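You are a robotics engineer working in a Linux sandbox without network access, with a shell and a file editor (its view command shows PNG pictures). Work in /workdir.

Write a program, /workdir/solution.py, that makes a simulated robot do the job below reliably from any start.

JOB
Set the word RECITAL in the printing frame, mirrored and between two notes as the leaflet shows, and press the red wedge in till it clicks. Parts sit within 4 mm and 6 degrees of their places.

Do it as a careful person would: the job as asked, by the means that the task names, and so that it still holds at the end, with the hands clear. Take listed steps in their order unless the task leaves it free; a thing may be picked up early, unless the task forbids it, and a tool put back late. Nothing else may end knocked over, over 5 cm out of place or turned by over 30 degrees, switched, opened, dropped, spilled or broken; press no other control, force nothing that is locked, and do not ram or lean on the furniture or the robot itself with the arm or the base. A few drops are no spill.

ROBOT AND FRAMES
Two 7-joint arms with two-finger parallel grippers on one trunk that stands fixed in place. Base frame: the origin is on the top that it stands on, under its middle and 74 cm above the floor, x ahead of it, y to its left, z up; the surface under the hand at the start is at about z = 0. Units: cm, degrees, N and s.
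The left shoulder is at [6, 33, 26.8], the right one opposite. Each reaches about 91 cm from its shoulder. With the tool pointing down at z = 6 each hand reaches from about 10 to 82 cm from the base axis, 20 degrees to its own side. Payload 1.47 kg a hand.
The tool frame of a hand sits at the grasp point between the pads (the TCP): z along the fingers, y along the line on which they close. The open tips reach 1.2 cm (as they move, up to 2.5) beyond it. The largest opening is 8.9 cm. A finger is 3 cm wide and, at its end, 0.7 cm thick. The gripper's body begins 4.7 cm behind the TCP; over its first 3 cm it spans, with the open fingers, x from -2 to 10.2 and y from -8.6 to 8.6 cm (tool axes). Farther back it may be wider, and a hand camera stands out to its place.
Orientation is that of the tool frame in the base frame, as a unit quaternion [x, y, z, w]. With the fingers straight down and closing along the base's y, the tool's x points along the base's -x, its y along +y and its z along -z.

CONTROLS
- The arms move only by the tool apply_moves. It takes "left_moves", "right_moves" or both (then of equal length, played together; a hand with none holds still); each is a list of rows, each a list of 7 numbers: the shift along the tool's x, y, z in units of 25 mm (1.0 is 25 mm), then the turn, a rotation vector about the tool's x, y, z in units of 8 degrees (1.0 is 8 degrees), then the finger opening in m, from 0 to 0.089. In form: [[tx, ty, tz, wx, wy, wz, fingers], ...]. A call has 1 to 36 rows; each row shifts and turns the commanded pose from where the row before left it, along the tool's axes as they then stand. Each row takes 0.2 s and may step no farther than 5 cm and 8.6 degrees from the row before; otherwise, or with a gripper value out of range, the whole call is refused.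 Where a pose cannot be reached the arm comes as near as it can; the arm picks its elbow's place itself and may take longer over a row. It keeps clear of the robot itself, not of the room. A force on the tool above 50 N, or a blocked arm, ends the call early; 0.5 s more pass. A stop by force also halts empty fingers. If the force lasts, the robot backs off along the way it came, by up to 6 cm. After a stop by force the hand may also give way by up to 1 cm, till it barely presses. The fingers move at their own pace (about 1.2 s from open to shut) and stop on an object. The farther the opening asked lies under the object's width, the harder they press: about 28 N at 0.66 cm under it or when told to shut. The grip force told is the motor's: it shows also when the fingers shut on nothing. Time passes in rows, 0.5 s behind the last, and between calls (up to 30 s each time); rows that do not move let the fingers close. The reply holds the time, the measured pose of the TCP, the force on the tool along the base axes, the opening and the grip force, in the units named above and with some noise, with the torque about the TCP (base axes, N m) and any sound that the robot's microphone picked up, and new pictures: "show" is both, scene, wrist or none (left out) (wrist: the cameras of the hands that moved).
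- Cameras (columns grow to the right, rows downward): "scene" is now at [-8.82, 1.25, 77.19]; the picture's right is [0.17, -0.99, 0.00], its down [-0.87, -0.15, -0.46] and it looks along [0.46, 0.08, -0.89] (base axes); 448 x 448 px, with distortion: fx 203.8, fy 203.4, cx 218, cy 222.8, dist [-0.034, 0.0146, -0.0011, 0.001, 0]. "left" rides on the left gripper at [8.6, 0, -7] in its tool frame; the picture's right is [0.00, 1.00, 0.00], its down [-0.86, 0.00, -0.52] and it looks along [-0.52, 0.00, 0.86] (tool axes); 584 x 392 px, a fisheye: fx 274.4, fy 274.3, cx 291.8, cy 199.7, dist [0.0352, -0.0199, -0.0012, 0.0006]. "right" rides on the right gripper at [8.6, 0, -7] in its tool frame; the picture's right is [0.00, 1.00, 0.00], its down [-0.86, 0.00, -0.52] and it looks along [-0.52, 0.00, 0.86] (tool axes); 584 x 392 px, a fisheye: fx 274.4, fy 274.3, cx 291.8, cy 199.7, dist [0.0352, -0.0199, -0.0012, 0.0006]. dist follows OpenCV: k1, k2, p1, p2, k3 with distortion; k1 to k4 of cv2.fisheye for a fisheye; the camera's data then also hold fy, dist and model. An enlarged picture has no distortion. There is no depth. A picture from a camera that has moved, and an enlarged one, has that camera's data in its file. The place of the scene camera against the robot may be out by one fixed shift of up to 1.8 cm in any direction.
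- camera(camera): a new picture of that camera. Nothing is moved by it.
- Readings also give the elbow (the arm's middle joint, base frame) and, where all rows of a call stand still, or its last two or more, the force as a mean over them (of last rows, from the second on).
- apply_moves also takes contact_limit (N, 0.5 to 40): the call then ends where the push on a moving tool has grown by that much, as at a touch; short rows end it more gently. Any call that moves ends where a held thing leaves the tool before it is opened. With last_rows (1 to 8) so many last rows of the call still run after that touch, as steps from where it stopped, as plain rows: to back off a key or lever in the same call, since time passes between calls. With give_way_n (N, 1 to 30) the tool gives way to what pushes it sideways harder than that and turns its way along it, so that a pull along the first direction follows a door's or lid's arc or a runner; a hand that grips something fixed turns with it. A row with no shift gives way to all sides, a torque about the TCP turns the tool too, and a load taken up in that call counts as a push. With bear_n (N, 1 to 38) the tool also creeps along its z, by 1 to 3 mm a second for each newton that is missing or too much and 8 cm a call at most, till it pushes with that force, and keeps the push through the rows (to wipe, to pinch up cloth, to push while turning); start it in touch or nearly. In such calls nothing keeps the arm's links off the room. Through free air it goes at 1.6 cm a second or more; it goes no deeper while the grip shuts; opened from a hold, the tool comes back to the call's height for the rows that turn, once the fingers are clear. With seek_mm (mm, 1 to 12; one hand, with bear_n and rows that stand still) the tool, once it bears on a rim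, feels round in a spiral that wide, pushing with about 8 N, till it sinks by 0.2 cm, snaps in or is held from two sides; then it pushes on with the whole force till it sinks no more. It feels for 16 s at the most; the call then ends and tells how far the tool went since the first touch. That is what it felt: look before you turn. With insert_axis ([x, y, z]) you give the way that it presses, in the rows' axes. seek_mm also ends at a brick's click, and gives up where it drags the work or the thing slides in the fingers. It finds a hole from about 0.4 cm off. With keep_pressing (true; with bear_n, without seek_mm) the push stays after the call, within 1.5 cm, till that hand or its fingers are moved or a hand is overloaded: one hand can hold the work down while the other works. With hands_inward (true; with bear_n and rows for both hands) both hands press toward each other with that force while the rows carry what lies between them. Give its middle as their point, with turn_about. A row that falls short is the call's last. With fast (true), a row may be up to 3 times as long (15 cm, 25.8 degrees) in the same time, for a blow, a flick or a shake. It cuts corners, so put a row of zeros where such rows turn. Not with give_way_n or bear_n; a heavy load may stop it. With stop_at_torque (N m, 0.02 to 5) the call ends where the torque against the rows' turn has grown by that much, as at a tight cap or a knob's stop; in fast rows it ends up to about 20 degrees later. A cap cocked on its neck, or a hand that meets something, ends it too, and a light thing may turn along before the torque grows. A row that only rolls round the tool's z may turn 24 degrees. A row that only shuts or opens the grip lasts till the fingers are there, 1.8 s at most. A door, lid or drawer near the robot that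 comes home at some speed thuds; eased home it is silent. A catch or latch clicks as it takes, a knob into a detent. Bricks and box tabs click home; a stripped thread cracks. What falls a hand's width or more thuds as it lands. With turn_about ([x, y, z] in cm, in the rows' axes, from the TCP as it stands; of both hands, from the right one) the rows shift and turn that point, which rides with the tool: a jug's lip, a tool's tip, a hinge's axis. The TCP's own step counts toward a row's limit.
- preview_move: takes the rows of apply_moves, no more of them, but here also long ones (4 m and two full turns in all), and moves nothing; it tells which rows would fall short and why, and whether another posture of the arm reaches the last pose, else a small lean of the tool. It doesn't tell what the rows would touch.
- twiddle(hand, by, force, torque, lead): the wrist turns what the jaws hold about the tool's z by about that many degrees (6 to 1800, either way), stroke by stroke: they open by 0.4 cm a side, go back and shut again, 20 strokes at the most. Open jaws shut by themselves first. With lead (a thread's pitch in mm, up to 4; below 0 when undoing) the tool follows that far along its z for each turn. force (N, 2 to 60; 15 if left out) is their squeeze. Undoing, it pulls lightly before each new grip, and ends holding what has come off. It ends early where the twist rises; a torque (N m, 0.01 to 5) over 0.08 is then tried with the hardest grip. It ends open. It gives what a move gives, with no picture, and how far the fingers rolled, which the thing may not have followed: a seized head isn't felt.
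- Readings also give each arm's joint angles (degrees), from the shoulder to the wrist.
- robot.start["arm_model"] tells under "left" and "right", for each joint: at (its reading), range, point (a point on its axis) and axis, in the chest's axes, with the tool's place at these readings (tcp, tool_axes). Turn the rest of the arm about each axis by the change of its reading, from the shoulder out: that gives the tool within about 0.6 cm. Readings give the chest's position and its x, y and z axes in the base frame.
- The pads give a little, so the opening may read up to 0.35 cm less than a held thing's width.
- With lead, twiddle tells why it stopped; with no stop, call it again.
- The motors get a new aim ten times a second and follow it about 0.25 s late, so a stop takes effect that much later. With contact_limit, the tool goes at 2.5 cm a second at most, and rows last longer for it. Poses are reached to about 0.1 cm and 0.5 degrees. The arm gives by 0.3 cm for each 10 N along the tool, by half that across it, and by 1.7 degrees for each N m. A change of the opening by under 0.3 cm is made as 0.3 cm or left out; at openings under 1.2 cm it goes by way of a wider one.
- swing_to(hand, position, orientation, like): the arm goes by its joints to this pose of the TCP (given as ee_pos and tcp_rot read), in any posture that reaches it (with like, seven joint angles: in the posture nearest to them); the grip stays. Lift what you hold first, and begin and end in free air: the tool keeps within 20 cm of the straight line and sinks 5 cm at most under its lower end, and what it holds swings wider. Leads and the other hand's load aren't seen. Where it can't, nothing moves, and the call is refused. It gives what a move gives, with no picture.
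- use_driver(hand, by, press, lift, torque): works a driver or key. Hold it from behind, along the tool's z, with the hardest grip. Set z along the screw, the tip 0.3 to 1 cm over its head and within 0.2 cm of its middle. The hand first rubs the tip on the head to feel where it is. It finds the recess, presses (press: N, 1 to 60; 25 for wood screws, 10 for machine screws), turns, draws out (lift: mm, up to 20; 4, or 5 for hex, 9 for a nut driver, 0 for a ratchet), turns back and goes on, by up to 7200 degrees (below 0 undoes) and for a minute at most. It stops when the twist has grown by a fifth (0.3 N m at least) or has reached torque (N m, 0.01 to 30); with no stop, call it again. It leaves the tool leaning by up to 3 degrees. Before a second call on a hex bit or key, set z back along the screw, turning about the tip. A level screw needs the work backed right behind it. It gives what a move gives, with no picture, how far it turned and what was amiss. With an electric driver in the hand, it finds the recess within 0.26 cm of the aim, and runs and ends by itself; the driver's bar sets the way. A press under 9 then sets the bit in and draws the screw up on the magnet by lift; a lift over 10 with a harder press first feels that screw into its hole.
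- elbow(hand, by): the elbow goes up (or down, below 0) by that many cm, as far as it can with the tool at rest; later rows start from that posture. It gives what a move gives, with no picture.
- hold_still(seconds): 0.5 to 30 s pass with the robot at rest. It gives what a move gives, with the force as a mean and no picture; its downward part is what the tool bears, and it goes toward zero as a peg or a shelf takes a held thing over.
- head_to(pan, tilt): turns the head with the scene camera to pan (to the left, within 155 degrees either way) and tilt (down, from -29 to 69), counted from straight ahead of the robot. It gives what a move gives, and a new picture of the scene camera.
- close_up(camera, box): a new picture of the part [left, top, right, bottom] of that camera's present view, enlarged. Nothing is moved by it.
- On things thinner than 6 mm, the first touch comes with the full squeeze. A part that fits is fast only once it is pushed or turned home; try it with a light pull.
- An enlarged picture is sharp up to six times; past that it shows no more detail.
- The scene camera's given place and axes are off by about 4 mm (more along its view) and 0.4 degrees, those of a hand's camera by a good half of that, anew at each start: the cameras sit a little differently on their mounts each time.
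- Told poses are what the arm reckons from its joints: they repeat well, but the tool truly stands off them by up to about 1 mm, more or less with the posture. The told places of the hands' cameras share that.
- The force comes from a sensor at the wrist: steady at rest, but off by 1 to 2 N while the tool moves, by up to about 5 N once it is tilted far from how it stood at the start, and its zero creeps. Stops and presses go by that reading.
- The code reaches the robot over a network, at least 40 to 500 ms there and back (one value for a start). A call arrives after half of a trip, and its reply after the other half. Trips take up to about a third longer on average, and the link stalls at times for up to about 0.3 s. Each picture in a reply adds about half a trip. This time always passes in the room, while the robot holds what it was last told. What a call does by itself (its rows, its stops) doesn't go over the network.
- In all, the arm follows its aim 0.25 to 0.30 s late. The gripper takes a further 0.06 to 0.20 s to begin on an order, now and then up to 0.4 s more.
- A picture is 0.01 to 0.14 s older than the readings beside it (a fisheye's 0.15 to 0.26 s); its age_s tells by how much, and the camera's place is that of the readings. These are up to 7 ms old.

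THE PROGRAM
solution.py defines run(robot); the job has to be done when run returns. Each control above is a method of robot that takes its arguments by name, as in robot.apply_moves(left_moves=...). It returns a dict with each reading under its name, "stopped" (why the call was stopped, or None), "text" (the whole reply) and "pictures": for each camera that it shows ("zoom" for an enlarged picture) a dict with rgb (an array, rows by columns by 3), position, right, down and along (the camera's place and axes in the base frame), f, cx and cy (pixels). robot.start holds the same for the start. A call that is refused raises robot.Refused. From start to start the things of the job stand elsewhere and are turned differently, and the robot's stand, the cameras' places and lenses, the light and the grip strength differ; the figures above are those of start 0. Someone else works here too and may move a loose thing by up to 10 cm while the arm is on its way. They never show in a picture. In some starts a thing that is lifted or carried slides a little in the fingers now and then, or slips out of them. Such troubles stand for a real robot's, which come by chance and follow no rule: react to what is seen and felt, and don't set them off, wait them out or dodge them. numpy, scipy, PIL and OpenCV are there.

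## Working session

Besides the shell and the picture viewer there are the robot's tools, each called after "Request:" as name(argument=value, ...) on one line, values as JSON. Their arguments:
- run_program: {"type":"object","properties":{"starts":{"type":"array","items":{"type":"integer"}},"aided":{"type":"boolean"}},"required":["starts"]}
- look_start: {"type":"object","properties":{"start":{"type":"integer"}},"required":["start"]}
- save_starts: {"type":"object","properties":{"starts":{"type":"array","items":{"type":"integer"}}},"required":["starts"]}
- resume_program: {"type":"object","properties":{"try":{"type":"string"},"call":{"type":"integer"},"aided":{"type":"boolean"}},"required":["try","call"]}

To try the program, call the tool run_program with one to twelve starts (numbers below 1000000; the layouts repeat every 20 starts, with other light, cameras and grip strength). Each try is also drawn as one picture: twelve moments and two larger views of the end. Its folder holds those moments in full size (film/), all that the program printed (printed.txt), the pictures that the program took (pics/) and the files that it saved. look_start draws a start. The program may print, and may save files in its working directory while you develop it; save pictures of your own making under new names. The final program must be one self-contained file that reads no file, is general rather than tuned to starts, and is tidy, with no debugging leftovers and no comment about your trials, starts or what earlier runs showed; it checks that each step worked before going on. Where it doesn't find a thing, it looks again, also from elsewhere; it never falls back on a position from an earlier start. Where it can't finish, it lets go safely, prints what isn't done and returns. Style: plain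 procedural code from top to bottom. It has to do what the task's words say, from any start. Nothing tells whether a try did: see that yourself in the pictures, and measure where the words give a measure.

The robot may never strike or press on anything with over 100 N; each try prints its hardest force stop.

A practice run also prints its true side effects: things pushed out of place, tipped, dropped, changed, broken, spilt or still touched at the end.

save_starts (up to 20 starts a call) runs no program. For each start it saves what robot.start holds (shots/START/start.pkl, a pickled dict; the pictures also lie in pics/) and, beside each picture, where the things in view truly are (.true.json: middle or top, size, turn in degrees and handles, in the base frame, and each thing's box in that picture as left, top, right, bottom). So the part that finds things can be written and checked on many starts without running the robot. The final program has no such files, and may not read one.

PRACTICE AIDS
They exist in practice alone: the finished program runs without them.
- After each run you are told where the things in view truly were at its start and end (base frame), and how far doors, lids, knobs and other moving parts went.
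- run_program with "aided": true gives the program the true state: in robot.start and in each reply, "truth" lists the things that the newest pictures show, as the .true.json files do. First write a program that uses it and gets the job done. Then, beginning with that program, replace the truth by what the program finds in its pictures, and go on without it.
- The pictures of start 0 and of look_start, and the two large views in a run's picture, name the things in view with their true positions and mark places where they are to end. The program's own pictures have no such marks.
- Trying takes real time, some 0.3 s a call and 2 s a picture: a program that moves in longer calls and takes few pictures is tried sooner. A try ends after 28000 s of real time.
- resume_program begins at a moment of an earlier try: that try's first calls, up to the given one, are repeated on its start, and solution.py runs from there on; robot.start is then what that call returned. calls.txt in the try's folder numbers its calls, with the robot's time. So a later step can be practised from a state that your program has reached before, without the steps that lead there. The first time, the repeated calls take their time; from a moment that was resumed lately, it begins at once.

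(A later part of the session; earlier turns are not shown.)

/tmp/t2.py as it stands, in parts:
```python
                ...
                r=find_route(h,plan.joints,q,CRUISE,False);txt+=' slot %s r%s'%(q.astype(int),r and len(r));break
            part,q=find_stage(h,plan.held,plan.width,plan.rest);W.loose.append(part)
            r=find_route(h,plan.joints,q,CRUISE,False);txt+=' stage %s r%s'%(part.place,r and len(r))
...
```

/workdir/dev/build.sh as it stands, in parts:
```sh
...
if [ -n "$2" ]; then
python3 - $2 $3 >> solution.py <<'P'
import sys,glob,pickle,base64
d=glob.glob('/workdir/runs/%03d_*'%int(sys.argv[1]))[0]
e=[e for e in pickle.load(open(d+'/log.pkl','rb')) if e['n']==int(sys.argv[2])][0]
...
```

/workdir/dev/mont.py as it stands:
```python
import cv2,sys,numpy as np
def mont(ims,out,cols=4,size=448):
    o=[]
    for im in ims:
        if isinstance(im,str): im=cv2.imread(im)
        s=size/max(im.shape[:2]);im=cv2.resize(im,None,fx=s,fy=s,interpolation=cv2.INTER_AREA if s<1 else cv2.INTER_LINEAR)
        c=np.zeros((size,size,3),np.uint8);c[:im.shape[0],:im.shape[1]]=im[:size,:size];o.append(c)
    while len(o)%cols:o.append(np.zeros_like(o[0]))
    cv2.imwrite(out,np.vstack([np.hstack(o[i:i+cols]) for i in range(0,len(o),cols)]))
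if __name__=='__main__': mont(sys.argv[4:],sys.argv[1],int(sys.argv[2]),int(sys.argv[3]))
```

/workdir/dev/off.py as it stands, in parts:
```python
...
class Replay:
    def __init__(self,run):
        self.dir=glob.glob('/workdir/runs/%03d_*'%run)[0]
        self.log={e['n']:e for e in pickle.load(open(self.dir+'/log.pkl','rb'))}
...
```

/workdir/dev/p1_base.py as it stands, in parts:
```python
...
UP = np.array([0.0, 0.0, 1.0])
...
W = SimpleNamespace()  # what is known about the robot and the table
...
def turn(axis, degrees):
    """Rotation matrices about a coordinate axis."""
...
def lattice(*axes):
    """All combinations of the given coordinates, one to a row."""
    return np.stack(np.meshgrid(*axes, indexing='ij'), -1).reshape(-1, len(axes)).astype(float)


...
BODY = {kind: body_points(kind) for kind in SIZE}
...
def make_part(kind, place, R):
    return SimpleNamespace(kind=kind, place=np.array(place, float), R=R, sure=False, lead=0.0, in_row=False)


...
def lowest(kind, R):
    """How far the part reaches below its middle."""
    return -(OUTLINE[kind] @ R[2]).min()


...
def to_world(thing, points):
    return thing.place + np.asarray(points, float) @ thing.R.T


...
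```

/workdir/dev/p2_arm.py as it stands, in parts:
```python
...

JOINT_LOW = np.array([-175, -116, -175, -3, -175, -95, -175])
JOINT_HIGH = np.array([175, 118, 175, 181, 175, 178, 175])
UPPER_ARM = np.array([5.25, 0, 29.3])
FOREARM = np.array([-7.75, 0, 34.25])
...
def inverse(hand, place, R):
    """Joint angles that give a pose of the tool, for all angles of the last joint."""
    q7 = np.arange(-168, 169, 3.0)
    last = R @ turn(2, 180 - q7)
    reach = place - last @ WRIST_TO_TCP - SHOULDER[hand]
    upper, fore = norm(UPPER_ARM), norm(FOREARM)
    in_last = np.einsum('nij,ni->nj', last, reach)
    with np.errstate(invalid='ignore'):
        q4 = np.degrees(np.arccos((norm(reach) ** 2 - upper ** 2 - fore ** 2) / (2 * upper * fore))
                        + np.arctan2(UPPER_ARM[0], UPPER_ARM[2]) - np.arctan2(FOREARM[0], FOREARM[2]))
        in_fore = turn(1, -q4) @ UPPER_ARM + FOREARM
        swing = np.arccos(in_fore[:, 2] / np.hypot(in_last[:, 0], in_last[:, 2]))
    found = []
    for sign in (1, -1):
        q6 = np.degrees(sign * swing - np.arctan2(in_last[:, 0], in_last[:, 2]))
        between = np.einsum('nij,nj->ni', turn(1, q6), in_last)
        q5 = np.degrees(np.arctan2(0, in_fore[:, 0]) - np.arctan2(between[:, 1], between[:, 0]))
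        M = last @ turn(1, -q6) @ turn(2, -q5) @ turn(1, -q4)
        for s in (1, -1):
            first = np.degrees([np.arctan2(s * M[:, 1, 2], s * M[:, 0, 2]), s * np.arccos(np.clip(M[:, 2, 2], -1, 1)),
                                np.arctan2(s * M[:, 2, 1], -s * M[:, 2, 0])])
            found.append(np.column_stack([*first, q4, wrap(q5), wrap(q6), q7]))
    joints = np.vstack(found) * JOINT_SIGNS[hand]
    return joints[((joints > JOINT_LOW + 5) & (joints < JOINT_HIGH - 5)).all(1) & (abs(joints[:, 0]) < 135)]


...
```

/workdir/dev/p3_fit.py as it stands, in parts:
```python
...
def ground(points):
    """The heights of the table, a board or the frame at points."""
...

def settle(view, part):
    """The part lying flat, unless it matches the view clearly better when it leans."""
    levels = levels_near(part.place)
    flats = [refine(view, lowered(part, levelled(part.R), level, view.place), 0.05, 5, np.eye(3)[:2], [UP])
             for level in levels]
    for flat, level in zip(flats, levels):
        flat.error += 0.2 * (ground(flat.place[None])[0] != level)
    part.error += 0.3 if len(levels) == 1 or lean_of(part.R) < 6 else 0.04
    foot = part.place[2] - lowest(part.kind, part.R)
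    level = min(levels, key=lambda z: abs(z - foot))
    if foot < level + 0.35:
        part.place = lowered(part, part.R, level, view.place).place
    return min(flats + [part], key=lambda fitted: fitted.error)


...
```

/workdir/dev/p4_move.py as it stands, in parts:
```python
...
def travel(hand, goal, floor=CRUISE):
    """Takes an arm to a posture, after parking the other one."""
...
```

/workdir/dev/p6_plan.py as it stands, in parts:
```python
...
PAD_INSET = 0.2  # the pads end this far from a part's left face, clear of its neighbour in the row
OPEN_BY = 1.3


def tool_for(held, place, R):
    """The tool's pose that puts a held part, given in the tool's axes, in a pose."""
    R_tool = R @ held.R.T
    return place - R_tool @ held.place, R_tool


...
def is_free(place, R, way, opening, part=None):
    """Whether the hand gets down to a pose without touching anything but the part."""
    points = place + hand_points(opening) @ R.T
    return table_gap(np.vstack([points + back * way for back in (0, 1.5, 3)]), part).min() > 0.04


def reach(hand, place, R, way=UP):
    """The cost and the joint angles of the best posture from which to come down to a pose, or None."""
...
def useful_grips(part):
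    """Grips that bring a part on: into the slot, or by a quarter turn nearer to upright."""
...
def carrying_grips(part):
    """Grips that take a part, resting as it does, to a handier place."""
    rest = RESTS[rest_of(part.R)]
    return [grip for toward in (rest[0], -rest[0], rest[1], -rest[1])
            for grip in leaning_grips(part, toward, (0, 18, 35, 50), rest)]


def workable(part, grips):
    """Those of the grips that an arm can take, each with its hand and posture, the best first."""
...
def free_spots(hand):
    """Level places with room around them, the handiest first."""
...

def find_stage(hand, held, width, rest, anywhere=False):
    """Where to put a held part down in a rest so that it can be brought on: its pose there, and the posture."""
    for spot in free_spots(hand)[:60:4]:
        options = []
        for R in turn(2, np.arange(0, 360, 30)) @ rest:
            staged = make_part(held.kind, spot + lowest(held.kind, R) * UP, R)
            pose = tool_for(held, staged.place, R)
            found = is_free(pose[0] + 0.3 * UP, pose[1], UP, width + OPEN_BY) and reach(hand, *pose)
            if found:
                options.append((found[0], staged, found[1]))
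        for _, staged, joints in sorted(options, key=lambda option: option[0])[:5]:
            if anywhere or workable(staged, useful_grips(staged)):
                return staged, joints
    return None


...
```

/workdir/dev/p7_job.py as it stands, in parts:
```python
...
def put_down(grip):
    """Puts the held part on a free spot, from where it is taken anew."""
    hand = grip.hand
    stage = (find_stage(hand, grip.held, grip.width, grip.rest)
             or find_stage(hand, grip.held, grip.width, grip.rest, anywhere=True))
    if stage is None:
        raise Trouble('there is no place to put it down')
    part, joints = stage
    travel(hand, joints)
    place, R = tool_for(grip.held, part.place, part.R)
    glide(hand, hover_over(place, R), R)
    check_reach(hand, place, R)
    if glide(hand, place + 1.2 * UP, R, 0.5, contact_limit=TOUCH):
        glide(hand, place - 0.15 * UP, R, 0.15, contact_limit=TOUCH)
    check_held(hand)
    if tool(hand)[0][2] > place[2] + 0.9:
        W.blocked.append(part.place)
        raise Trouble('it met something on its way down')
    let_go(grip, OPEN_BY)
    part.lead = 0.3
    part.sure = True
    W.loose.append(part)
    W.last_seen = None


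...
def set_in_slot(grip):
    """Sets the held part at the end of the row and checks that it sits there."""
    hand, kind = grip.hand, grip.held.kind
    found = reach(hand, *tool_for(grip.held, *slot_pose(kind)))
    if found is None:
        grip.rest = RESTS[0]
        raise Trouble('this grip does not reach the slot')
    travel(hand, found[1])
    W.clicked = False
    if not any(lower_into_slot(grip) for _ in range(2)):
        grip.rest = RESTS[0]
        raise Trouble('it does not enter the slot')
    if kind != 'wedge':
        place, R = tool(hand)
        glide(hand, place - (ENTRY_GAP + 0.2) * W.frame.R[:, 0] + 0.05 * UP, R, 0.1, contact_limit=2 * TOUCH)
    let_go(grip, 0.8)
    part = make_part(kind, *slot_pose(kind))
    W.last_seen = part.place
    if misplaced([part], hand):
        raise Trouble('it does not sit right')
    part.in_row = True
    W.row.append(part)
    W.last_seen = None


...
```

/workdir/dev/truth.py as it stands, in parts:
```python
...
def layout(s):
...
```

```bash
cd /workdir && cat dev/truth.py; python3 -c "
import sys; sys.path.insert(0,'dev')
from truth import layout
for s in range(20):
    L=layout(s)
    print(s,[(t['name'][:6],t['centre'][:2],t['yaw']) for t in L if 'board' in t['name'] or 'frame' in t['name']])
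"; ls runs/013_start1 runs/013_start1/pics | head -30; head -30 runs/013_start1/printed.txt
```

```text
import json
def layout(s):
    out=[];seen=set()
    for c in ['scene','left','right']:
        for t in json.load(open(f'/workdir/shots/{s}/pics/000_{c}.true.json'))['things']:
            k=(t['name'],tuple(t.get('centre',())))
            if k in seen or 'size' not in t: continue
            seen.add(k); out.append(t)
    return out
0 [('printi', [22.4, 5.3], -110.0), ('second', [28.5, -20.5], -90.0), ('first ', [28.8, 30.0], -97.0)]
1 [('printi', [16.5, -8.5], -82.0), ('second', [23.9, -34.9], -94.0)]
2 [('printi', [30.8, -2.7], 179.0), ('second', [33.5, -30.5], -90.0), ('first ', [33.5, 20.5], -90.0)]
3 [('printi', [25.1, -4.1], 24.0), ('second', [34.1, -31.7], -83.0), ('first ', [34.6, 19.6], -95.0)]
4 [('printi', [28.8, -8.3], -144.0), ('second', [33.8, -37.5], -86.0), ('first ', [33.3, 14.6], -92.0)]
5 [('printi', [21.0, -4.3], 56.0)]
6 [('printi', [23.9, -5.1], 95.0), ('second', [31.0, -32.4], -83.0), ('first ', [29.3, 22.9], -74.0)]
7 [('printi', [25.7, -8.8], -1.0), ('second', [35.5, -30.6], -82.0), ('first ', [38.2, 23.6], -109.0)]
8 [('printi', [26.0, 19.0], -88.0), ('second', [28.5, -5.5], -90.0), ('first ', [28.5, 45.5], -90.0)]
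9 [('printi', [32.4, -5.1], -159.0), ('second', [33.4, -31.7], -75.0), ('first ', [34.0, 19.6], -94.0)]
10 [('printi', [27.9, -6.3], 149.0), ('second', [33.1, -28.2], -87.0), ('first ', [33.5, 20.5], -90.0)]
11 [('printi', [27.2, -3.5], 55.0), ('first ', [33.5, 20.8], -87.0), ('second', [34.4, -27.2], -87.0)]
12 [('printi', [20.3, -8.9], 125.0), ('second', [28.1, -35.2], -93.0), ('first ', [28.5, 15.5], -90.0)]
13 [('printi', [25.1, -3.1], -30.0), ('second', [33.0, -24.1], -86.0), ('first ', [36.0, 26.7], -89.0)]
14 [('printi', [20.2, -6.5], -134.0), ('second', [29.6, -30.9], -84.0)]
15 [('printi', [31.6, 3.5], -106.0), ('second', [33.5, -20.5], -90.0), ('first ', [33.5, 30.5], -90.0)]
16 [('printi', [21.0, -4.5], -54.0), ('second', [28.3, -30.0], -92.0), ('first ', [29.4, 20.8], -83.0)]
17 [('printi', [25.3, -3.3], -8.0), ('second', [34.0, -27.9], -94.0), ('first ', [33.5, 20.5], -90.0)]
18 [('printi', [23.1, 0.3], 128.0), ('second', [29.8, -26.2], -88.0), ('first ', [28.9, 25.0], -95.0)]
19 [('printi', [22.7, 15.0], -168.0), ('second', [28.5, -5.5], -90.0), ('first ', [28.5, 45.5], -90.0)]
runs/013_start1:
calls.txt
film
film.png
log.pkl
pics
printed.txt
solution.py

runs/013_start1/pics:
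000_left.json
000_left.png
000_right.json
000_right.png
000_scene.json
000_scene.png
017_left.json
017_left.png
018_zoom.json
018_zoom.png
019_zoom.json
019_zoom.png
020_zoom.json
020_zoom.png
021_zoom.json
021_zoom.png
022_zoom.json
022_zoom.png
024_zoom.json
024_zoom.png
[13 22] layout ['[16.8  -8.53] -83.3 0.65', '[ 52.22 -20.98] -87.8 0.49', '[23.67 15.47] 0.0 0.37', '[ 23.83 -34.53] -4.4 0.35']
[14 22] examine l [ 3.4 20.6  1.8] d46 -> T [ 3.24 21.08  1.15] yaw -172.0 rest 0 lean 0.0 misfit 0.009 lead 1.24 TRUE [3.0, 21.2, 1.2] yaw -172.0 tilt 0
[15 22] examine l [19.4 22.8  1.8] d43 -> R [19.63 23.23  1.75] yaw -74.3 rest 0 lean 0.0 misfit 0.008 lead 1.50 TRUE [19.5, 23.4, 1.8] yaw -74.0 tilt 0
[16 22] examine l [ 22.  -33.4   1.8] d54 -> L [ 22.14 -33.3    1.75] yaw 176.7 rest 0 lean 0.0 misfit 0.008 lead 0.95 TRUE [22.0, -33.4, 1.8] yaw 176.0 tilt 0
[17 22] examine l [23.6 11.2  1.8] d39 -> F [23.81 11.47  1.75] yaw -89.1 rest 0 lean 0.0 misfit 0.013 lead 1.55 TRUE [23.7, 11.5, 1.8] yaw -89.0 tilt 0
[18 22] examine l [26.4 24.6  1.8] d43 -> note [26.81 25.12  1.15] yaw -15.5 rest 0 lean 0.0 misfit 0.006 lead 0.64 TRUE [26.5, 25.0, 1.8] yaw -15.0 tilt 0
[19 22] examine l [ 29.  -43.4   1.8] d62 -> E [ 29.31 -43.82   1.75] yaw -171.7 rest 0 lean 0.0 misfit 0.025 lead 0.28 TRUE [29.2, -44.0, 1.8] yaw -173.0 tilt 0
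[20 22] examine l [ 30.6 -32.4   1.8] d54 -> C [ 30.77 -32.37   1.75] yaw 108.2 rest 0 lean 0.0 misfit 0.009 lead 0.85 TRUE [30.7, -32.5, 1.8] yaw 109.0 tilt 0
[21 22] examine l [ 30.6 -26.8   1.8] d50 -> note [ 30.82 -26.77   1.75] yaw -110.7 rest 0 lean 0.0 misfit 0.025 lead 0.50 TRUE [30.7, -26.9, 1.8] yaw -109.0 tilt 0
[22 22] examine l [30.4  4.8  1.8] d39 -> I [30.85  5.02  1.15] yaw 83.1 rest 0 lean 0.0 misfit 0.015 lead 1.06 TRUE [30.7, 5.1, 1.2] yaw 83.0 tilt 0
[23 22] examine l [34.8 23.   1.8] d43 -> A [35.18 23.44  1.73] yaw 113.9 rest 0 lean 16.8 misfit 0.007 lead 1.63 TRUE [35.1, 23.6, 1.6] yaw 113.0 tilt 14
[24 22] examine l [ 15.8 -25.2   1.8] d50 -> wedge [ 15.9  -25.33   1.4 ] yaw 97.1 rest 1 lean 0.0 misfit 0.008 lead 0.04 TRUE [15.8, -25.4, 1.4] yaw 79.0 tilt 90
[26 22] examine r [ 47.4 -60.8   1.8] d54 -> None
[37 52] frame (array([16.49, -8.6 ]), '-82.57') [ 0.05 -0.01 -0.27  0.06 -0.03 -0.  ] TRUE [16.5, -8.5, 0.8] yaw -82.0 tilt 0
[50 70] frame (array([16.52, -8.53]), '-82.37') [ 0.03 -0.03 -0.36 -0.01 -0.16 -0.  ] TRUE [16.5, -8.5, 0.8] yaw -82.0 tilt 0
[56 80] examine r [ 47.4 -60.8   1.8] d12 -> None
[56 80] plan note ('right', 'set', 'cost 12.2 tilt 0', array([  8., -36.,   5., 169.,   4.,  47., 120.]))
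[59 83] examine r [ 30.82 -26.77   1.6 ] d10 -> note [ 30.73 -26.84   1.75] yaw -109.1 rest 0 lean 0.0 misfit 0.001 lead 0.77 TRUE [30.7, -26.9, 1.8] yaw -109.0 tilt 0
[59 83] plan note ('right', 'set', 'cost 11.2 tilt 0', array([ 10., -36.,   2., 169.,   2.,  47., 120.]))
[64 90]   stopped apply_moves in row 8 (right hand): the held thing left the tool; the commanded pose is now the [30.4, -27.66, 11.26] [-0.2, 0.0, -0.2]
setting the note: it has slipped out; trying again
[69 96] examine r [ 31.4 -28.6   1.8] d26 -> note [ 31.53 -28.44   1.45] yaw -132.0 rest 1 lean 0.0 misfit 0.006 lead 0.15 TRUE [31.5, -28.6, 1.5] yaw -97.0 tilt 90
[70 96] examine r [ 44.6 -60.2   1.8] d43 -> None
[70 96] plan note ('right', 'set', 'cost 12.2 tilt 0', array([60., 36., 12., 87., -8., 58., 90.]))
[75 105] examine r [26.81 25.12  1.  ] d10 -> note [26.09 25.1   1.15] yaw -15.2 rest 0 lean 0.0 misfit 0.023 lead 0.55 TRUE [26.5, 25.0, 1.8] yaw -15.0 tilt 0
[75 105] plan note ('right', 'set', 'cost 10.4 tilt 0', array([61., 35., 11., 88., -8., 58., 90.]))
[84 120] frame (array([16.57, -8.51]), '-82.36')  TRUE [16.5, -8.5, 0.8] yaw -82.0 tilt 0
[85 120] held True [-0.54 -0.03  1.93] [ 0.   -1.39  0.  ] planned [-0.85 -0.    2.46] width 3.40 note [15.79  0.67  9.37] yaw -82.3 rest 0 lean 1.6 misfit -1.000 lead 0.00 TRUE [15.8, 0.5, 9.5] yaw -82.0 tilt 0
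setting the note: it has shifted too far in the fingers; trying again
[93 134] plan note ('left', 'set', 'cost 9.6 tilt 0', array([ 52.,  26.,  14., 103.,  -8.,  52.,  39.]))
```

```bash
cd /workdir && cp /tmp/t2.py dev/t2.py && python3 - <<'P'
import re
def sub(f,a,b):
    s=open(f).read(); assert s.count(a)==1,(f,a,s.count(a)); open(f,'w').write(s.replace(a,b))
sub('dev/p2_arm.py','''JOINT_LOW = np.array([-175, -116, -175, -3, -175, -95, -175])
JOINT_HIGH = np.array([175, 118, 175, 181, 175, 178, 175])
''','''# The joints' ranges as far as they are used: the elbow stays up and the wrist is never flipped over.
JOINT_LOW = np.array([-140, -90, -110, -3, -120, 12, -175])
JOINT_HIGH = np.array([140, 118, 110, 181, 120, 178, 175])
''')
sub('dev/p2_arm.py',''' & (joints < JOINT_HIGH - 5)).all(1) & (abs(joints[:, 0]) < 135)]''',''' & (joints < JOINT_HIGH - 5)).all(1)]''')
sub('dev/p3_fit.py','''def settle(view, part):
''','''def is_borne(part, level):
    """Whether a part can lie flat on a level: that is under its middle, and nothing higher is under its body."""
    under_middle = ground(part.place + lattice((-0.7, 0, 0.7), (-0.7, 0, 0.7), [0]))
    return level in under_middle and ground(to_world(part, 0.55 * BODY[part.kind])).max() <= level


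def settle(view, part):
''')
sub('dev/p3_fit.py','''0.2 * (ground(flat.place[None])[0] != level)''','''0.2 * (not is_borne(flat, level))''')
P
time python3 dev/t2.py 0 1 2 3 4 5 6 7 8 9 > /tmp/a.txt & time python3 dev/t2.py 10 11 12 13 14 15 16 17 18 19 > /tmp/b.txt; wait; cat /tmp/a.txt /tmp/b.txt | sed -E 's/ +/ /g' | awk '/layout|CARRY|NO PLAN|rNone|c(1[5-9]|[2-9][0-9])\./' | cut -c1-330
```

```text
layout 0 [22.4 5.3 0. ]
 C 0.4s [ 40. -18.3] | r CARRY c9.2 tilt0 q[ 27 -8 -3 146 0 41 -144] r1 stage [32. -6.7 1. ] r1 | l set c9.0 tilt0 q[ 41 11 16 124 -4 45 0] r1 slot [ 35 -16 25 153 10 42 -57] r1
 wedge 0.9s [ 26.9 -23.8] | r CARRY c6.0 tilt-18 q[ 20 -21 -1 157 5 61 15] r1 stage [ 32. -18.7 1.4] r1 | l flip c8.0 tilt-25 q[ 66 32 7 93 -31 64 -60] r1 stage [36. 15.3 1.7] r2 | l set c8.5 tilt0 q[ 16 -12 14 151 4 41 -63] r1 slot [ 52 -4 17 142 2 41 -42] r1
layout 1 [16.5 -8.5 0. ]
 L 0.0s [ 22. -33.4] | l set c19.2 tilt0 q[ 65 51 21 61 -17 69 81] r3 slot [ -3 -40 75 145 48 57 135] r2
 T 0.4s [ 3. 21.2] | l CARRY c13.9 tilt-35 q[121 -38 22 171 -5 74 -33] r3 stage [34. 17.5 1. ] r3 | r set c10.0 tilt0 q[ 48 27 14 100 -8 53 -54] r1 slot [ 50 -26 18 162 12 44 -39] r1
 note 0.0s [ 30.7 -26.9] | r set c22.1 tilt0 q[ 10 -35 2 168 1 46 -60] r1 slot [ 94 -68 -48 173 -46 73 -9] r1
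layout 2 [30.8 -2.7 0. ]
 T 0.4s [16.2 20.5] | r CARRY c7.3 tilt-18 q[ 56 25 17 105 12 54 72] r1 stage [ 26. -14.7 1. ] r1 | l set c9.3 tilt0 q[ 53 18 15 114 -6 48 -48] r1 slot [ 39 6 13 130 -2 43 -126] r1
 note 0.4s [ 36.8 -21.8] | r CARRY c7.5 tilt0 q[ 20 -16 0 155 0 41 15] r1 stage [ 36. -14.7 1. ] r1 | l set c8.8 tilt0 q[ 44 24 14 105 -7 51 3] r1 slot [ 42 -3 23 141 2 41 63] r1
layout 3 [25.1 -4.1 0. ]
 wedge 0.9s [ 29.3 -34.5] | r CARRY c5.8 tilt-18 q[ 2 -19 -8 155 0 61 9] r1 stage [ 34. -18.1 0.8] r1 | l flip c8.3 tilt-25 q[ 54 24 15 109 -43 46 -81] r1 stage [34. 25.9 2.3] r2 | l set c8.5 tilt0 q[ 9 -25 4 162 2 43 72] r1 slot [ 29 2 20 135 -1 42 75] r1
layout 4 [28.8 -8.3 0. ]
 A 0.5s [37.9 7.6] | r CARRY c5.3 tilt0 q[ 34 17 18 115 -7 47 -30] r1 stage [ 34. -18.3 1. ] r1 | l set c9.3 tilt0 q[ 50 29 12 97 -7 53 -84] r1 slot [ 44 9 10 125 -2 44 93] r1
 wedge 0.3s [ 25.1 -32.9] | r flip c16.8 tilt55 q[ -34 -26 -30 174 34 66 -147] r1 stage [ 34. -18.3 1.7] r1 | l set c9.2 tilt0 q[ 51 29 12 97 -7 53 -84] r1 slot [ 58 14 13 120 -4 46 -69] r1
layout 5 [21. -4.3 0. ]
 note 0.0s [21. 29.9] | r set c16.9 tilt0 q[ 67 41 14 78 -10 61 63] r3 slot [ 80 -40 -17 170 -14 49 -159] r1
 L 0.3s [ 23.6 -40.5] | r CARRY c7.0 tilt-18 q[ -5 -33 -7 165 -13 64 -21] r1 stage [ 32. -16.3 1. ] r1 | l set c10.2 tilt0 q[ 54 24 8 104 -4 51 126] r1 slot [ 43 5 32 132 -4 43 -45] r1
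 T 0.4s [ 3.1 21.7] | r CARRY c10.1 tilt-35 q[ 73 15 11 125 55 32 75] r1 stage [ 32. -16.3 1. ] r2 | r set c9.7 tilt0 q[ 32 -19 0 157 0 42 -27] r1 slot [ 46 -23 18 159 10 43 0] r1
 E 0.4s [ 18.3 -39.6] | r CARRY c8.8 tilt-35 q[-23 -20 -9 159 0 75 6] r1 stage [ 32. -18.3 1. ] r1 | r set c9.9 tilt0 q[ 25 -22 3 159 1 42 57] r1 slot [ 59 -9 2 148 0 41 6] r1
layout 6 [23.9 -5.1 0. ]
 T 0.4s [17.2 26.7] | l CARRY c7.8 tilt-35 q[ -1 -30 0 167 15 75 18] r1 stage [36. 10.9 1. ] r1 | l set c8.8 tilt0 q[ 31 -8 5 146 1 41 66] r1 slot [ 58 4 7 132 0 43 -18] r1
 note 2.5s [ 40.8 -19.3] | r CARRY c5.6 tilt0 q[ 18 -7 3 146 0 41 -12] r1 stage [ 36. -17.1 0.85] r1 | r flip c7.1 tilt-30 q[ 21 11 7 122 -2 75 0] r1 stage [ 36. -17.1 1. ] r2 | r set c10.1 tilt0 q[ 27 -14 -1 153 0 41 117] r1 slot [ 58 -2 7 141 0 41 -30] r1
layout 7 [25.7 -8.8 0. ]
 T 0.4s [15.6 21.6] | l CARRY c7.2 tilt-35 q[ 17 -20 16 159 14 75 6] r1 stage [34. 9.2 1. ] r1 | l set c9.0 tilt0 q[ 34 -8 5 146 1 41 39] r1 slot [ 40 6 26 130 -4 43 69] r1
layout 8 [26. 19. 0.]
 T 0.4s [ 6.3 50.5] | l CARRY c10.3 tilt-35 q[-97 -24 -20 162 13 69 30] r1 stage [36. 19. 1.] r1 | r set c9.1 tilt0 q[ 46 32 15 93 -10 55 -54] r1 slot [ 58 28 12 99 -7 53 -18] r1
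 R 0.4s [17.9 35.3] | l CARRY c8.8 tilt-35 q[ -9 -23 0 162 0 76 0] r1 stage [36. 19. 1.] r1 | l set c9.4 tilt0 q[ 13 -15 10 153 4 41 51] r1 slot [ 36 -25 8 162 5 43 -48] r1
layout 9 [32.4 -5.1 0. ]
 T 0.4s [17.9 33.3] | l CARRY c9.1 tilt-35 q[ -9 -25 -1 163 4 76 6] r1 stage [30. 24.9 1.6] r1 | l set c10.1 tilt0 q[ 17 -35 0 168 0 46 -42] r1 slot [ 46 9 6 125 -1 44 75] r1
 E 0.4s [ 30.1 -30.9] | r CARRY c9.0 tilt-18 q[ -5 -28 -4 164 17 54 51] r1 stage [ 36. -17.1 1. ] r1 | l set c9.0 tilt0 q[49 30 10 96 -6 54 33] r1 slot [ 41 8 19 128 -3 44 -96] r1
layout 10 [27.9 -6.3 0. ]
 T 0.4s [16. 22.1] | l CARRY c8.6 tilt-35 q[ 62 -26 13 164 -11 72 -24] r1 stage [30. 25.7 1.6] r1 | r set c9.9 tilt0 q[ 59 38 11 82 -7 59 -48] r1 slot [ 47 -13 0 151 0 41 78] r1
layout 11 [27.2 -3.5 0. ]
 note 0.0s [ 44.5 -29.2] | r set c19.1 tilt0 q[-78 -47 80 140 54 63 141] r1 slot [ 55 5 0 130 0 43 0] r1
 wedge 0.9s [ 28.7 -32.9] | r CARRY c5.9 tilt-18 q[ 2 -21 2 157 -4 61 -12] r1 stage [ 34. -21.5 1.4] r1 | l flip c8.4 tilt-25 q[ 67 38 6 83 -30 67 -63] r1 stage [36. 26.5 2.3] r2 | l set c8.7 tilt0 q[ 11 -21 0 158 0 42 72] r1 slot [ 42 -5 5 143 0 41 -78] r1
layout 12 [20.3 -8.9 0. ]
 T 0.4s [ 6.8 20.9] | l CARRY c8.4 tilt-35 q[ 62 -25 11 163 10 77 3] r1 stage [36. 15.1 1.6] r1 | r set c10.5 tilt0 q[ 45 25 14 103 -7 51 -27] r1 slot [ 41 -31 15 165 11 45 102] r1
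 E 0.0s [ 25.9 -37.9] | r set c18.8 tilt0 q[ 31 -71 -50 172 -49 75 -72] r1 slot [ 51 -25 16 160 10 43 -66] r1
layout 13 [25.1 -3.1 0. ]
layout 14 [20.2 -6.5 0. ]
 T 0.4s [17.9 24. ] | l CARRY c8.9 tilt-35 q[ 16 -18 11 157 8 75 3] r1 stage [36. 23.5 1. ] r1 | r set c11.3 tilt0 q[ 55 40 9 78 -6 61 156] r1 slot [ 46 -18 13 156 6 42 9] r1
layout 15 [31.6 3.5 0. ]
 note 2.6s [44. 42.4] | l CARRY c5.2 tilt0 q[ -3 -4 -10 142 -1 41 -21] r1 stage [22. 11.5 0.85] r1 | l flip c7.0 tilt-35 q[ 56 4 0 133 -2 76 -3] r1 stage [22. 11.5 1. ] r2 | r set c8.7 tilt0 q[ 49 9 21 126 -5 44 75] r1 slot [ 43 19 14 112 -6 48 -12] r1
 T 0.0s [25.7 38.3] | l set c19.2 tilt0 q[ 25 -69 -48 173 -46 73 33] r1 slot [ 46 -5 0 144 0 41 120] r1
 I 1.2s [46.4 21.4] | r CARRY c8.7 tilt0 q[ 49 49 6 63 -5 67 -117] r1 stage [ 38. -16.5 1.2] r1 | l flip c8.3 tilt-30 q[ 60 34 10 92 -39 65 -60] r1 stage [22. 11.5 1. ] r2 | r set c8.4 tilt0 q[ 47 9 24 127 -5 44 45] r1 slot [ 34 5 19 132 -2 43 -18] r1
layout 16 [21. -4.5 0. ]
 T 0.4s [18. 27.4] | l CARRY c6.8 tilt-35 q[ 17 -21 12 160 1 75 -6] r1 stage [36. 25.5 1.6] r1 | l set c10.2 tilt0 q[ 15 -21 -1 158 0 42 -135] r1 slot [ 50 -6 18 144 2 41 12] r1
 C 0.4s [ 17.6 -25.6] | r CARRY c7.1 tilt-35 q[ 34 -20 5 159 -2 75 -6] r1 stage [ 36. -16.5 1. ] r1 | r set c10.2 tilt0 q[ 9 -13 20 151 6 41 -36] r1 slot [ 45 -18 14 156 6 42 108] r1
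layout 17 [25.3 -3.3 0. ]
 T 0.4s [11.6 20.1] | l CARRY c7.7 tilt-35 q[ 44 -20 18 158 7 76 -3] r1 stage [34. 26.7 1.6] r1 | l set c9.1 tilt0 q[ 11 -24 1 161 0 43 12] r1 slot [ 37 -4 26 142 2 41 54] r1
 E 0.0s [ 41.5 -33.5] | r set c17.7 tilt0 q[-57 -21 57 149 26 45 153] r1 slot [ 52 -6 -1 145 0 41 60] r1
 note 0.4s [ 26.8 -26.5] | l CARRY c6.6 tilt0 q[ 59 38 15 83 -10 59 -30] r1 stage [34. 26.7 1.6] r1 | l set c8.2 tilt0 q[ 11 -23 0 160 0 42 12] r1 slot [ 33 8 19 127 -4 44 48] r1
layout 18 [23.1 0.3 0. ]
 T 0.4s [17.6 29.3] | l CARRY c8.8 tilt-35 q[ 9 -23 5 162 3 76 0] r1 stage [32. 10.3 1. ] r1 | r set c9.5 tilt0 q[ 43 16 15 117 -5 47 33] r1 slot [ 28 -11 32 148 9 41 -75] r1
layout 19 [22.7 15. 0. ]
 A 0.3s [17.5 35.5] | l CARRY c7.1 tilt-35 q[-17 -25 -3 163 3 76 6] r1 stage [30. 29. 1.] r1 | l set c12.3 tilt0 q[ 9 -37 0 169 0 47 -111] r1 slot [ 33 -28 5 164 3 44 48] r1
 R 0.4s [23.2 37.2] | l CARRY c6.8 tilt-18 q[-10 -33 -1 165 -2 65 -3] r1 stage [30. 29. 1.] r1 | l set c15.1 tilt0 q[ 8 -39 0 170 0 48 -21] r1 slot [ 33 -49 33 171 29 56 51] r1
 wedge 2.3s [20.9 -3.7] | l CARRY c6.6 tilt0 q[ 69 -3 -1 141 0 41 66] r1 stage [30. 29. 0.8] r1 | r flip c11.6 tilt-25 q[ 68 56 18 54 -39 82 -60] r3 stage [ 34. -19. 1.7] r3 | r set c9.4 tilt0 q[ 20 -19 6 157 3 42 84] r1 slot [ 57 8 23 128 -4 44 72] r1
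real	0m17.454s
user	0m17.159s
sys	0m0.048s

real	0m17.766s
user	0m17.588s
sys	0m0.044s
```

```bash
cd /workdir && cat > dev/sub.py <<'P'
def sub(f,a,b):
    f='/workdir/dev/'+f
    s=open(f).read(); assert s.count(a)==1,(f,a,s.count(a)); open(f,'w').write(s.replace(a,b))
def between(f,a,b,new):
    f='/workdir/dev/'+f
    s=open(f).read(); assert s.count(a)==1,(f,a,s.count(a)); i=s.index(a); j=s.index(b,i+1) if b else len(s)
    open(f,'w').write(s[:i]+new+s[j:])
P
python3 - <<'P'
import sys; sys.path.insert(0,'dev')
from sub import *
between('p6_plan.py','def find_stage(',None,'''def find_stage(hand, held, width, rest):
    """Where to put a held part down in a rest: its pose there, the arm's posture and the cost of the next grip."""
    stages = []
    for spot in free_spots(hand)[:60:4]:
        options = []
        for R in turn(2, np.arange(0, 360, 30)) @ rest:
            staged = make_part(held.kind, spot + lowest(held.kind, R) * UP, R)
            pose = tool_for(held, staged.place, R)
            found = is_free(pose[0] + 0.3 * UP, pose[1], UP, width + OPEN_BY) and reach(hand, *pose)
            if found:
                options.append((found[0], staged, found[1]))
        for cost, staged, joints in sorted(options, key=lambda option: option[0])[:5]:
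            onward = min([plan.cost for plan in workable(staged, useful_grips(staged))], default=NO_WAY)
            stages.append(SimpleNamespace(part=staged, joints=joints, cost=cost, onward=onward))
            if min(stage.onward for stage in stages) < EASY - 3 + len(stages) / 4:
                return min(stages, key=lambda stage: stage.cost + stage.onward)
    return min(stages, key=lambda stage: stage.cost + stage.onward, default=None)


def first_with_a_future(plans, limit):
    """The first of some plans that ends in the slot, or at a place from where the next grip costs less than limit."""
    for plan in plans[:4]:
        stage = plan.rest is not None and find_stage(plan.hand, plan.held, plan.width, plan.rest)
        if plan.rest is None or stage and stage.onward < limit:
            return plan
    return None


def make_plan(part):
    """The grip by which a part is taken next. Where it lies awkwardly for the arms, it is carried elsewhere first."""
    direct = first_with_a_future(workable(part, useful_grips(part)), NO_WAY)
    cost = direct.cost + len(W.refused) if direct else NO_WAY
    if cost < EASY:
        return direct
    return first_with_a_future(workable(part, carrying_grips(part)), cost - 4) or direct
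''')
sub('p6_plan.py','OPEN_BY = 1.3\n','OPEN_BY = 1.3\nEASY, NO_WAY = 15.0, 99.0  # costs of grips\n')
sub('p7_job.py','''    stage = (find_stage(hand, grip.held, grip.width, grip.rest)
             or find_stage(hand, grip.held, grip.width, grip.rest, anywhere=True))
''','''    stage = find_stage(hand, grip.held, grip.width, grip.rest)
''')
sub('p7_job.py','''    part, joints = stage
    travel(hand, joints)
''','''    part = stage.part
    travel(hand, stage.joints)
''')
sub('p7_job.py','''    W.loose.append(part)
    W.last_seen = None
''','''    W.loose.append(part)
    W.last_seen, W.refused = None, []
''')
sub('p7_job.py','''    W.row.append(part)
    W.last_seen = None
''','''    W.row.append(part)
    W.last_seen, W.refused = None, []
''')
sub('t2.py','part,q=find_stage(h,plan.held,plan.width,plan.rest);','st=find_stage(h,plan.held,plan.width,plan.rest);part,q=st.part,st.joints;')
P
time python3 dev/t2.py 0 1 2 3 4 5 6 7 8 9 > /tmp/a.txt & time python3 dev/t2.py 10 11 12 13 14 15 16 17 18 19 > /tmp/b.txt; wait; cat /tmp/a.txt /tmp/b.txt | sed -E 's/ +/ /g' | awk '/layout|NO PLAN|rNone|c(1[3-9]|[2-9][0-9])\.| ([3-9]|[1-9][0-9])\.[0-9]s/' | cut -c1-330; grep -c CARRY /tmp/a.txt /tmp/b.txt
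```

```text
layout 0 [22.4 5.3 0. ]
 T 0.1s [19.8 36.3] | r set c14.4 tilt0 q[ 67 61 29 45 -26 77 66] r3 slot [ 57 3 9 133 0 42 -3] r3
 E 0.0s [ 20. -20.8] | l set c13.7 tilt0 q[ 61 23 16 107 -8 50 12] r1 slot [ 17 -16 47 149 18 43 120] r1
layout 1 [16.5 -8.5 0. ]
 T 0.5s [ 3. 21.2] | l CARRY c13.9 tilt-35 q[121 -38 22 171 -5 74 -33] r3 stage [34. 17.5 1. ] r3 | r set c10.0 tilt0 q[ 48 27 14 100 -8 53 -54] r1 slot [ 50 -26 18 162 12 44 -39] r1
 E 0.0s [ 29.2 -44. ] | r set c13.1 tilt0 q[-21 -35 -5 168 -4 46 -30] r1 slot [ 50 -40 12 171 10 49 -45] r1
 R 0.0s [19.5 23.4] | r set c14.5 tilt0 q[ 63 27 15 100 -8 53 -24] r1 slot [ 26 -53 36 172 33 59 -66] r1
layout 2 [30.8 -2.7 0. ]
 R 0.1s [27.1 27.2] | r set c13.4 tilt0 q[ 62 40 12 78 -9 61 -27] r3 slot [ 18 -15 40 150 14 42 -132] r1
layout 3 [25.1 -4.1 0. ]
layout 4 [28.8 -8.3 0. ]
layout 5 [21. -4.3 0. ]
 note 0.0s [ 29.3 -34.8] | r set c14.0 tilt0 q[-26 -46 24 172 22 53 129] r1 slot [ 72 -1 -10 139 0 41 6] r1
layout 6 [23.9 -5.1 0. ]
 L 0.0s [ 39.9 -26.8] | r set c13.2 tilt0 q[ 33 -13 -25 151 -8 41 75] r1 slot [ 40 -29 10 164 7 44 -51] r1
 C 0.1s [ 21.1 -33.4] | l set c13.2 tilt0 q[ 67 52 16 59 -13 69 60] r3 slot [ 48 -2 16 140 0 41 159] r1
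 note 3.2s [ 40.8 -19.3] | r CARRY c5.6 tilt0 q[ 18 -7 3 146 0 41 -12] r1 stage [ 36. -17.1 0.85] r1 | r flip c7.1 tilt-30 q[ 21 11 7 122 -2 75 0] r1 stage [ 36. -17.1 1. ] r2 | r set c10.1 tilt0 q[ 27 -14 -1 153 0 41 117] r1 slot [ 58 -2 7 141 0 41 -30] r1
layout 7 [25.7 -8.8 0. ]
layout 8 [26. 19. 0.]
 A 0.0s [36.7 45.2] | l set c13.5 tilt0 q[-25 -15 3 154 1 41 36] r1 slot [ 0 -49 29 172 26 55 -84] r1
layout 9 [32.4 -5.1 0. ]
layout 10 [27.9 -6.3 0. ]
layout 11 [27.2 -3.5 0. ]
layout 12 [20.3 -8.9 0. ]
layout 13 [25.1 -3.1 0. ]
layout 14 [20.2 -6.5 0. ]
layout 15 [31.6 3.5 0. ]
 note 3.5s [44. 42.4] | l CARRY c5.2 tilt0 q[ -3 -4 -10 142 -1 41 -21] r1 stage [22. 11.5 0.85] r1 | l flip c7.0 tilt-35 q[ 56 4 0 133 -2 76 -3] r1 stage [22. 11.5 1. ] r2 | r set c8.7 tilt0 q[ 49 9 21 126 -5 44 75] r1 slot [ 43 19 14 112 -6 48 -12] r1
 E 0.0s [ 45.6 -23.1] | r set c13.1 tilt0 q[ 65 -1 -50 138 -1 41 117] r1 slot [ 78 -1 -26 138 0 41 -21] r1
layout 16 [21. -4.5 0. ]
layout 17 [25.3 -3.3 0. ]
layout 18 [23.1 0.3 0. ]
layout 19 [22.7 15. 0. ]
 T 0.0s [ 6.3 57.6] | l set c13.9 tilt0 q[-72 -39 -19 169 -16 49 12] r1 slot [ 31 -33 13 166 10 46 48] r1
 R 1.2s [23.2 37.2] | l CARRY c6.8 tilt-18 q[-10 -33 -1 165 -2 65 -3] r1 stage [30. 27. 1.] r1 | l set c14.9 tilt0 q[ 11 -38 2 170 2 47 -18] r1 slot [ 33 -49 33 171 29 56 51] r1
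 wedge 3.2s [20.9 -3.7] | l CARRY c6.6 tilt0 q[ 69 -3 -1 141 0 41 66] r1 stage [30. 29. 0.8] r1 | r flip c11.6 tilt-25 q[ 68 56 18 54 -39 82 -60] r3 stage [ 34. -19. 1.7] r3 | r set c9.4 tilt0 q[ 20 -19 6 157 3 42 84] r1 slot [ 57 8 23 128 -4 44 72] r1
/tmp/a.txt:21
/tmp/b.txt:18
real	0m25.863s
user	0m25.674s
sys	0m0.067s

real	0m25.990s
user	0m25.710s
sys	0m0.048s
```

```bash
cd /workdir && for s in 1 2 3 6; do echo == $s; grep -E "\] frame|measured anew" runs/013_start$s/printed.txt | cut -c1-150; done
```

```text
== 1
[37 52] frame (array([16.49, -8.6 ]), '-82.57') [ 0.05 -0.01 -0.27  0.06 -0.03 -0.  ] TRUE [16.5, -8.5, 0.8] yaw -82.0 tilt 0
[50 70] frame (array([16.52, -8.53]), '-82.37') [ 0.03 -0.03 -0.36 -0.01 -0.16 -0.  ] TRUE [16.5, -8.5, 0.8] yaw -82.0 tilt 0
[84 120] frame (array([16.57, -8.51]), '-82.36')  TRUE [16.5, -8.5, 0.8] yaw -82.0 tilt 0
[108 157] frame (array([16.49, -8.58]), '-82.51')  TRUE [16.5, -8.5, 0.8] yaw -82.0 tilt 0
[134 192] frame (array([16.51, -8.63]), '-82.59')  TRUE [16.5, -8.5, 0.8] yaw -82.0 tilt 0
[156 223] frame (array([16.45, -8.54]), '-82.53')  TRUE [16.5, -8.5, 0.8] yaw -82.0 tilt 0
[200 288] frame (array([16.36, -7.76]), '-82.59')  TRUE [16.5, -8.5, 0.8] yaw -82.0 tilt 0
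[209 301] frame (array([16.44, -8.63]), '-82.84') [ 0.09  0.02 -0.02 -0.01  0.06  0.05] TRUE [16.5, -8.5, 0.8] yaw -82.0 tilt 0
setting the T: the frame had to be measured anew; trying again
[213 307] frame (array([16.36, -8.16]), '-82.54')  TRUE [16.5, -8.5, 0.8] yaw -82.0 tilt 0
[234 335] frame (array([16.44, -8.55]), '-82.50')  TRUE [16.5, -8.5, 0.8] yaw -82.0 tilt 0
[278 400] frame (array([16.44, -8.6 ]), '-82.58')  TRUE [16.5, -8.5, 0.8] yaw -82.0 tilt 0
[303 434] frame (array([16.51, -8.62]), '-82.33')  TRUE [16.5, -8.5, 0.8] yaw -82.0 tilt 0
[332 472] frame (array([16.52, -8.62]), '-82.30')  TRUE [16.5, -8.5, 0.8] yaw -82.0 tilt 0
[388 556] frame (array([16.42, -8.69]), '-82.49')  TRUE [16.5, -8.5, 0.8] yaw -82.0 tilt 0
[454 660] frame (array([16.43, -8.62]), '-82.61')  TRUE [16.5, -8.5, 0.8] yaw -82.0 tilt 0
[463 669] frame (array([16.4 , -8.46]), '-82.48')  TRUE [16.5, -8.5, 0.8] yaw -82.0 tilt 0
[488 701] frame (array([16.41, -8.65]), '-82.69')  TRUE [16.5, -8.5, 0.8] yaw -82.0 tilt 0
[504 711] frame (array([16.52, -8.48]), '-82.16')  TRUE [16.5, -8.5, 0.8] yaw -82.0 tilt 0
== 2
[34 52] frame (array([30.74, -2.75]), '179.22') [ 0.1  -0.18 -0.06  0.05 -0.32 -0.08] TRUE [30.8, -2.7, 0.8] yaw 179.0 tilt 0
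[47 75] frame (array([30.78, -2.72]), '179.09') [ 0.07 -0.07  0.07 -0.14 -0.07 -0.02] TRUE [30.8, -2.7, 0.8] yaw 179.0 tilt 0
[59 94] frame (array([30.69, -2.72]), '179.06')  TRUE [30.8, -2.7, 0.8] yaw 179.0 tilt 0
[86 136] frame (array([30.67, -2.75]), '179.24')  TRUE [30.8, -2.7, 0.8] yaw 179.0 tilt 0
[107 170] frame (array([30.79, -2.75]), '179.24')  TRUE [30.8, -2.7, 0.8] yaw 179.0 tilt 0
[143 218] frame (array([30.73, -2.77]), '179.24')  TRUE [30.8, -2.7, 0.8] yaw 179.0 tilt 0
[164 252] frame (array([30.78, -2.77]), '179.28')  TRUE [30.8, -2.7, 0.8] yaw 179.0 tilt 0
[188 290] frame (array([30.81, -2.74]), '179.03')  TRUE [30.8, -2.7, 0.8] yaw 179.0 tilt 0
[211 328] frame (array([30.78, -2.76]), '179.06')  TRUE [30.8, -2.7, 0.8] yaw 179.0 tilt 0
[234 362] frame (array([30.78, -2.75]), '179.00')  TRUE [30.8, -2.7, 0.8] yaw 179.0 tilt 0
[278 435] frame (array([30.72, -2.73]), '179.12')  TRUE [30.8, -2.7, 0.8] yaw 179.0 tilt 0
[328 512] frame (array([30.85, -2.75]), '179.19')  TRUE [30.8, -2.7, 0.8] yaw 179.0 tilt 0
[339 524] frame (array([30.85, -2.74]), '179.19')  TRUE [30.8, -2.7, 0.8] yaw 179.0 tilt 0
[356 548] frame (array([30.71, -2.71]), '179.35')  TRUE [30.8, -2.7, 0.8] yaw 179.0 tilt 0
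[371 558] frame (array([30.77, -2.8 ]), '179.27')  TRUE [30.8, -2.7, 0.8] yaw 179.0 tilt 0
== 3
[35 52] frame (array([25.08, -4.13]), '24.42') [ 0.1   0.17  0.33  0.18 -0.09 -0.01] TRUE [25.1, -4.1, 0.8] yaw 24.0 tilt 0
[47 69] frame (array([25.08, -4.15]), '24.38') [0.12 0.05 0.12 0.04 0.08 0.04] TRUE [25.1, -4.1, 0.8] yaw 24.0 tilt 0
[61 91] frame (array([25.14, -4.11]), '24.39')  TRUE [25.1, -4.1, 0.8] yaw 24.0 tilt 0
[82 121] frame (array([25.08, -4.19]), '24.55')  TRUE [25.1, -4.1, 0.8] yaw 25.0 tilt 0
[104 152] frame (array([25.11, -4.21]), '24.54')  TRUE [25.1, -4.1, 0.8] yaw 25.0 tilt 0
[148 222] frame (array([25.03, -4.17]), '24.57')  TRUE [25.1, -4.1, 0.8] yaw 25.0 tilt 0
[171 258] frame (array([25.1 , -4.16]), '24.48')  TRUE [25.1, -4.1, 0.8] yaw 25.0 tilt 0
[197 294] frame (array([25.12, -4.17]), '24.53')  TRUE [25.1, -4.1, 0.8] yaw 25.0 tilt 0
== 6
[35 60] frame (array([23.82, -5.13]), '94.89') [-0.03 -0.14 -0.03 -0.02 -0.05 -0.  ] TRUE [23.9, -5.1, 0.8] yaw 95.0 tilt 0
[48 82] frame (array([23.85, -5.17]), '95.15') [ 0.08  0.23  0.15  0.1  -0.09  0.  ] TRUE [23.9, -5.1, 0.8] yaw 95.0 tilt 0
[64 110] frame (array([23.87, -5.21]), '94.91')  TRUE [23.9, -5.1, 0.8] yaw 95.0 tilt 0
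[89 152] frame (array([23.88, -5.07]), '94.89')  TRUE [23.9, -5.1, 0.8] yaw 95.0 tilt 0
[112 190] frame (array([23.84, -5.15]), '94.85')  TRUE [23.9, -5.1, 0.8] yaw 95.0 tilt 0
```

```bash
cd /workdir && sed -i "s#glob.glob('/workdir/runs/%03d_\*'%run)\[0\]#glob.glob('/workdir/runs/%03d_start%s'%(run,start))[0]#; s#def __init__(self,run):#def __init__(self,run,start='*'):#" dev/off.py && sed -i "s#python3 - \$2 \$3 >>#python3 - \$2 \$3 \"\${4:-*}\" >>#; s#glob.glob('/workdir/runs/%03d_\*'%int(sys.argv\[1\]))#glob.glob('/workdir/runs/%03d_start%s'%(int(sys.argv[1]),sys.argv[3]))#" dev/build.sh && cat dev/build.sh | head -12 && dev/build.sh dev
```

```text
#!/bin/bash
# build.sh | build.sh dev | build.sh dev RUN N
cd /workdir
cat dev/p[0-9]_*.py > solution.py
if [ "$1" = dev ]; then
cat dev/hook.py >> solution.py
if [ -n "$2" ]; then
python3 - $2 $3 "${4:-*}" >> solution.py <<'P'
import sys,glob,pickle,base64
d=glob.glob('/workdir/runs/%03d_start%s'%(int(sys.argv[1]),sys.argv[3]))[0]
e=[e for e in pickle.load(open(d+'/log.pkl','rb')) if e['n']==int(sys.argv[2])][0]
print('import base64 as _b64')
1625 solution.py
```

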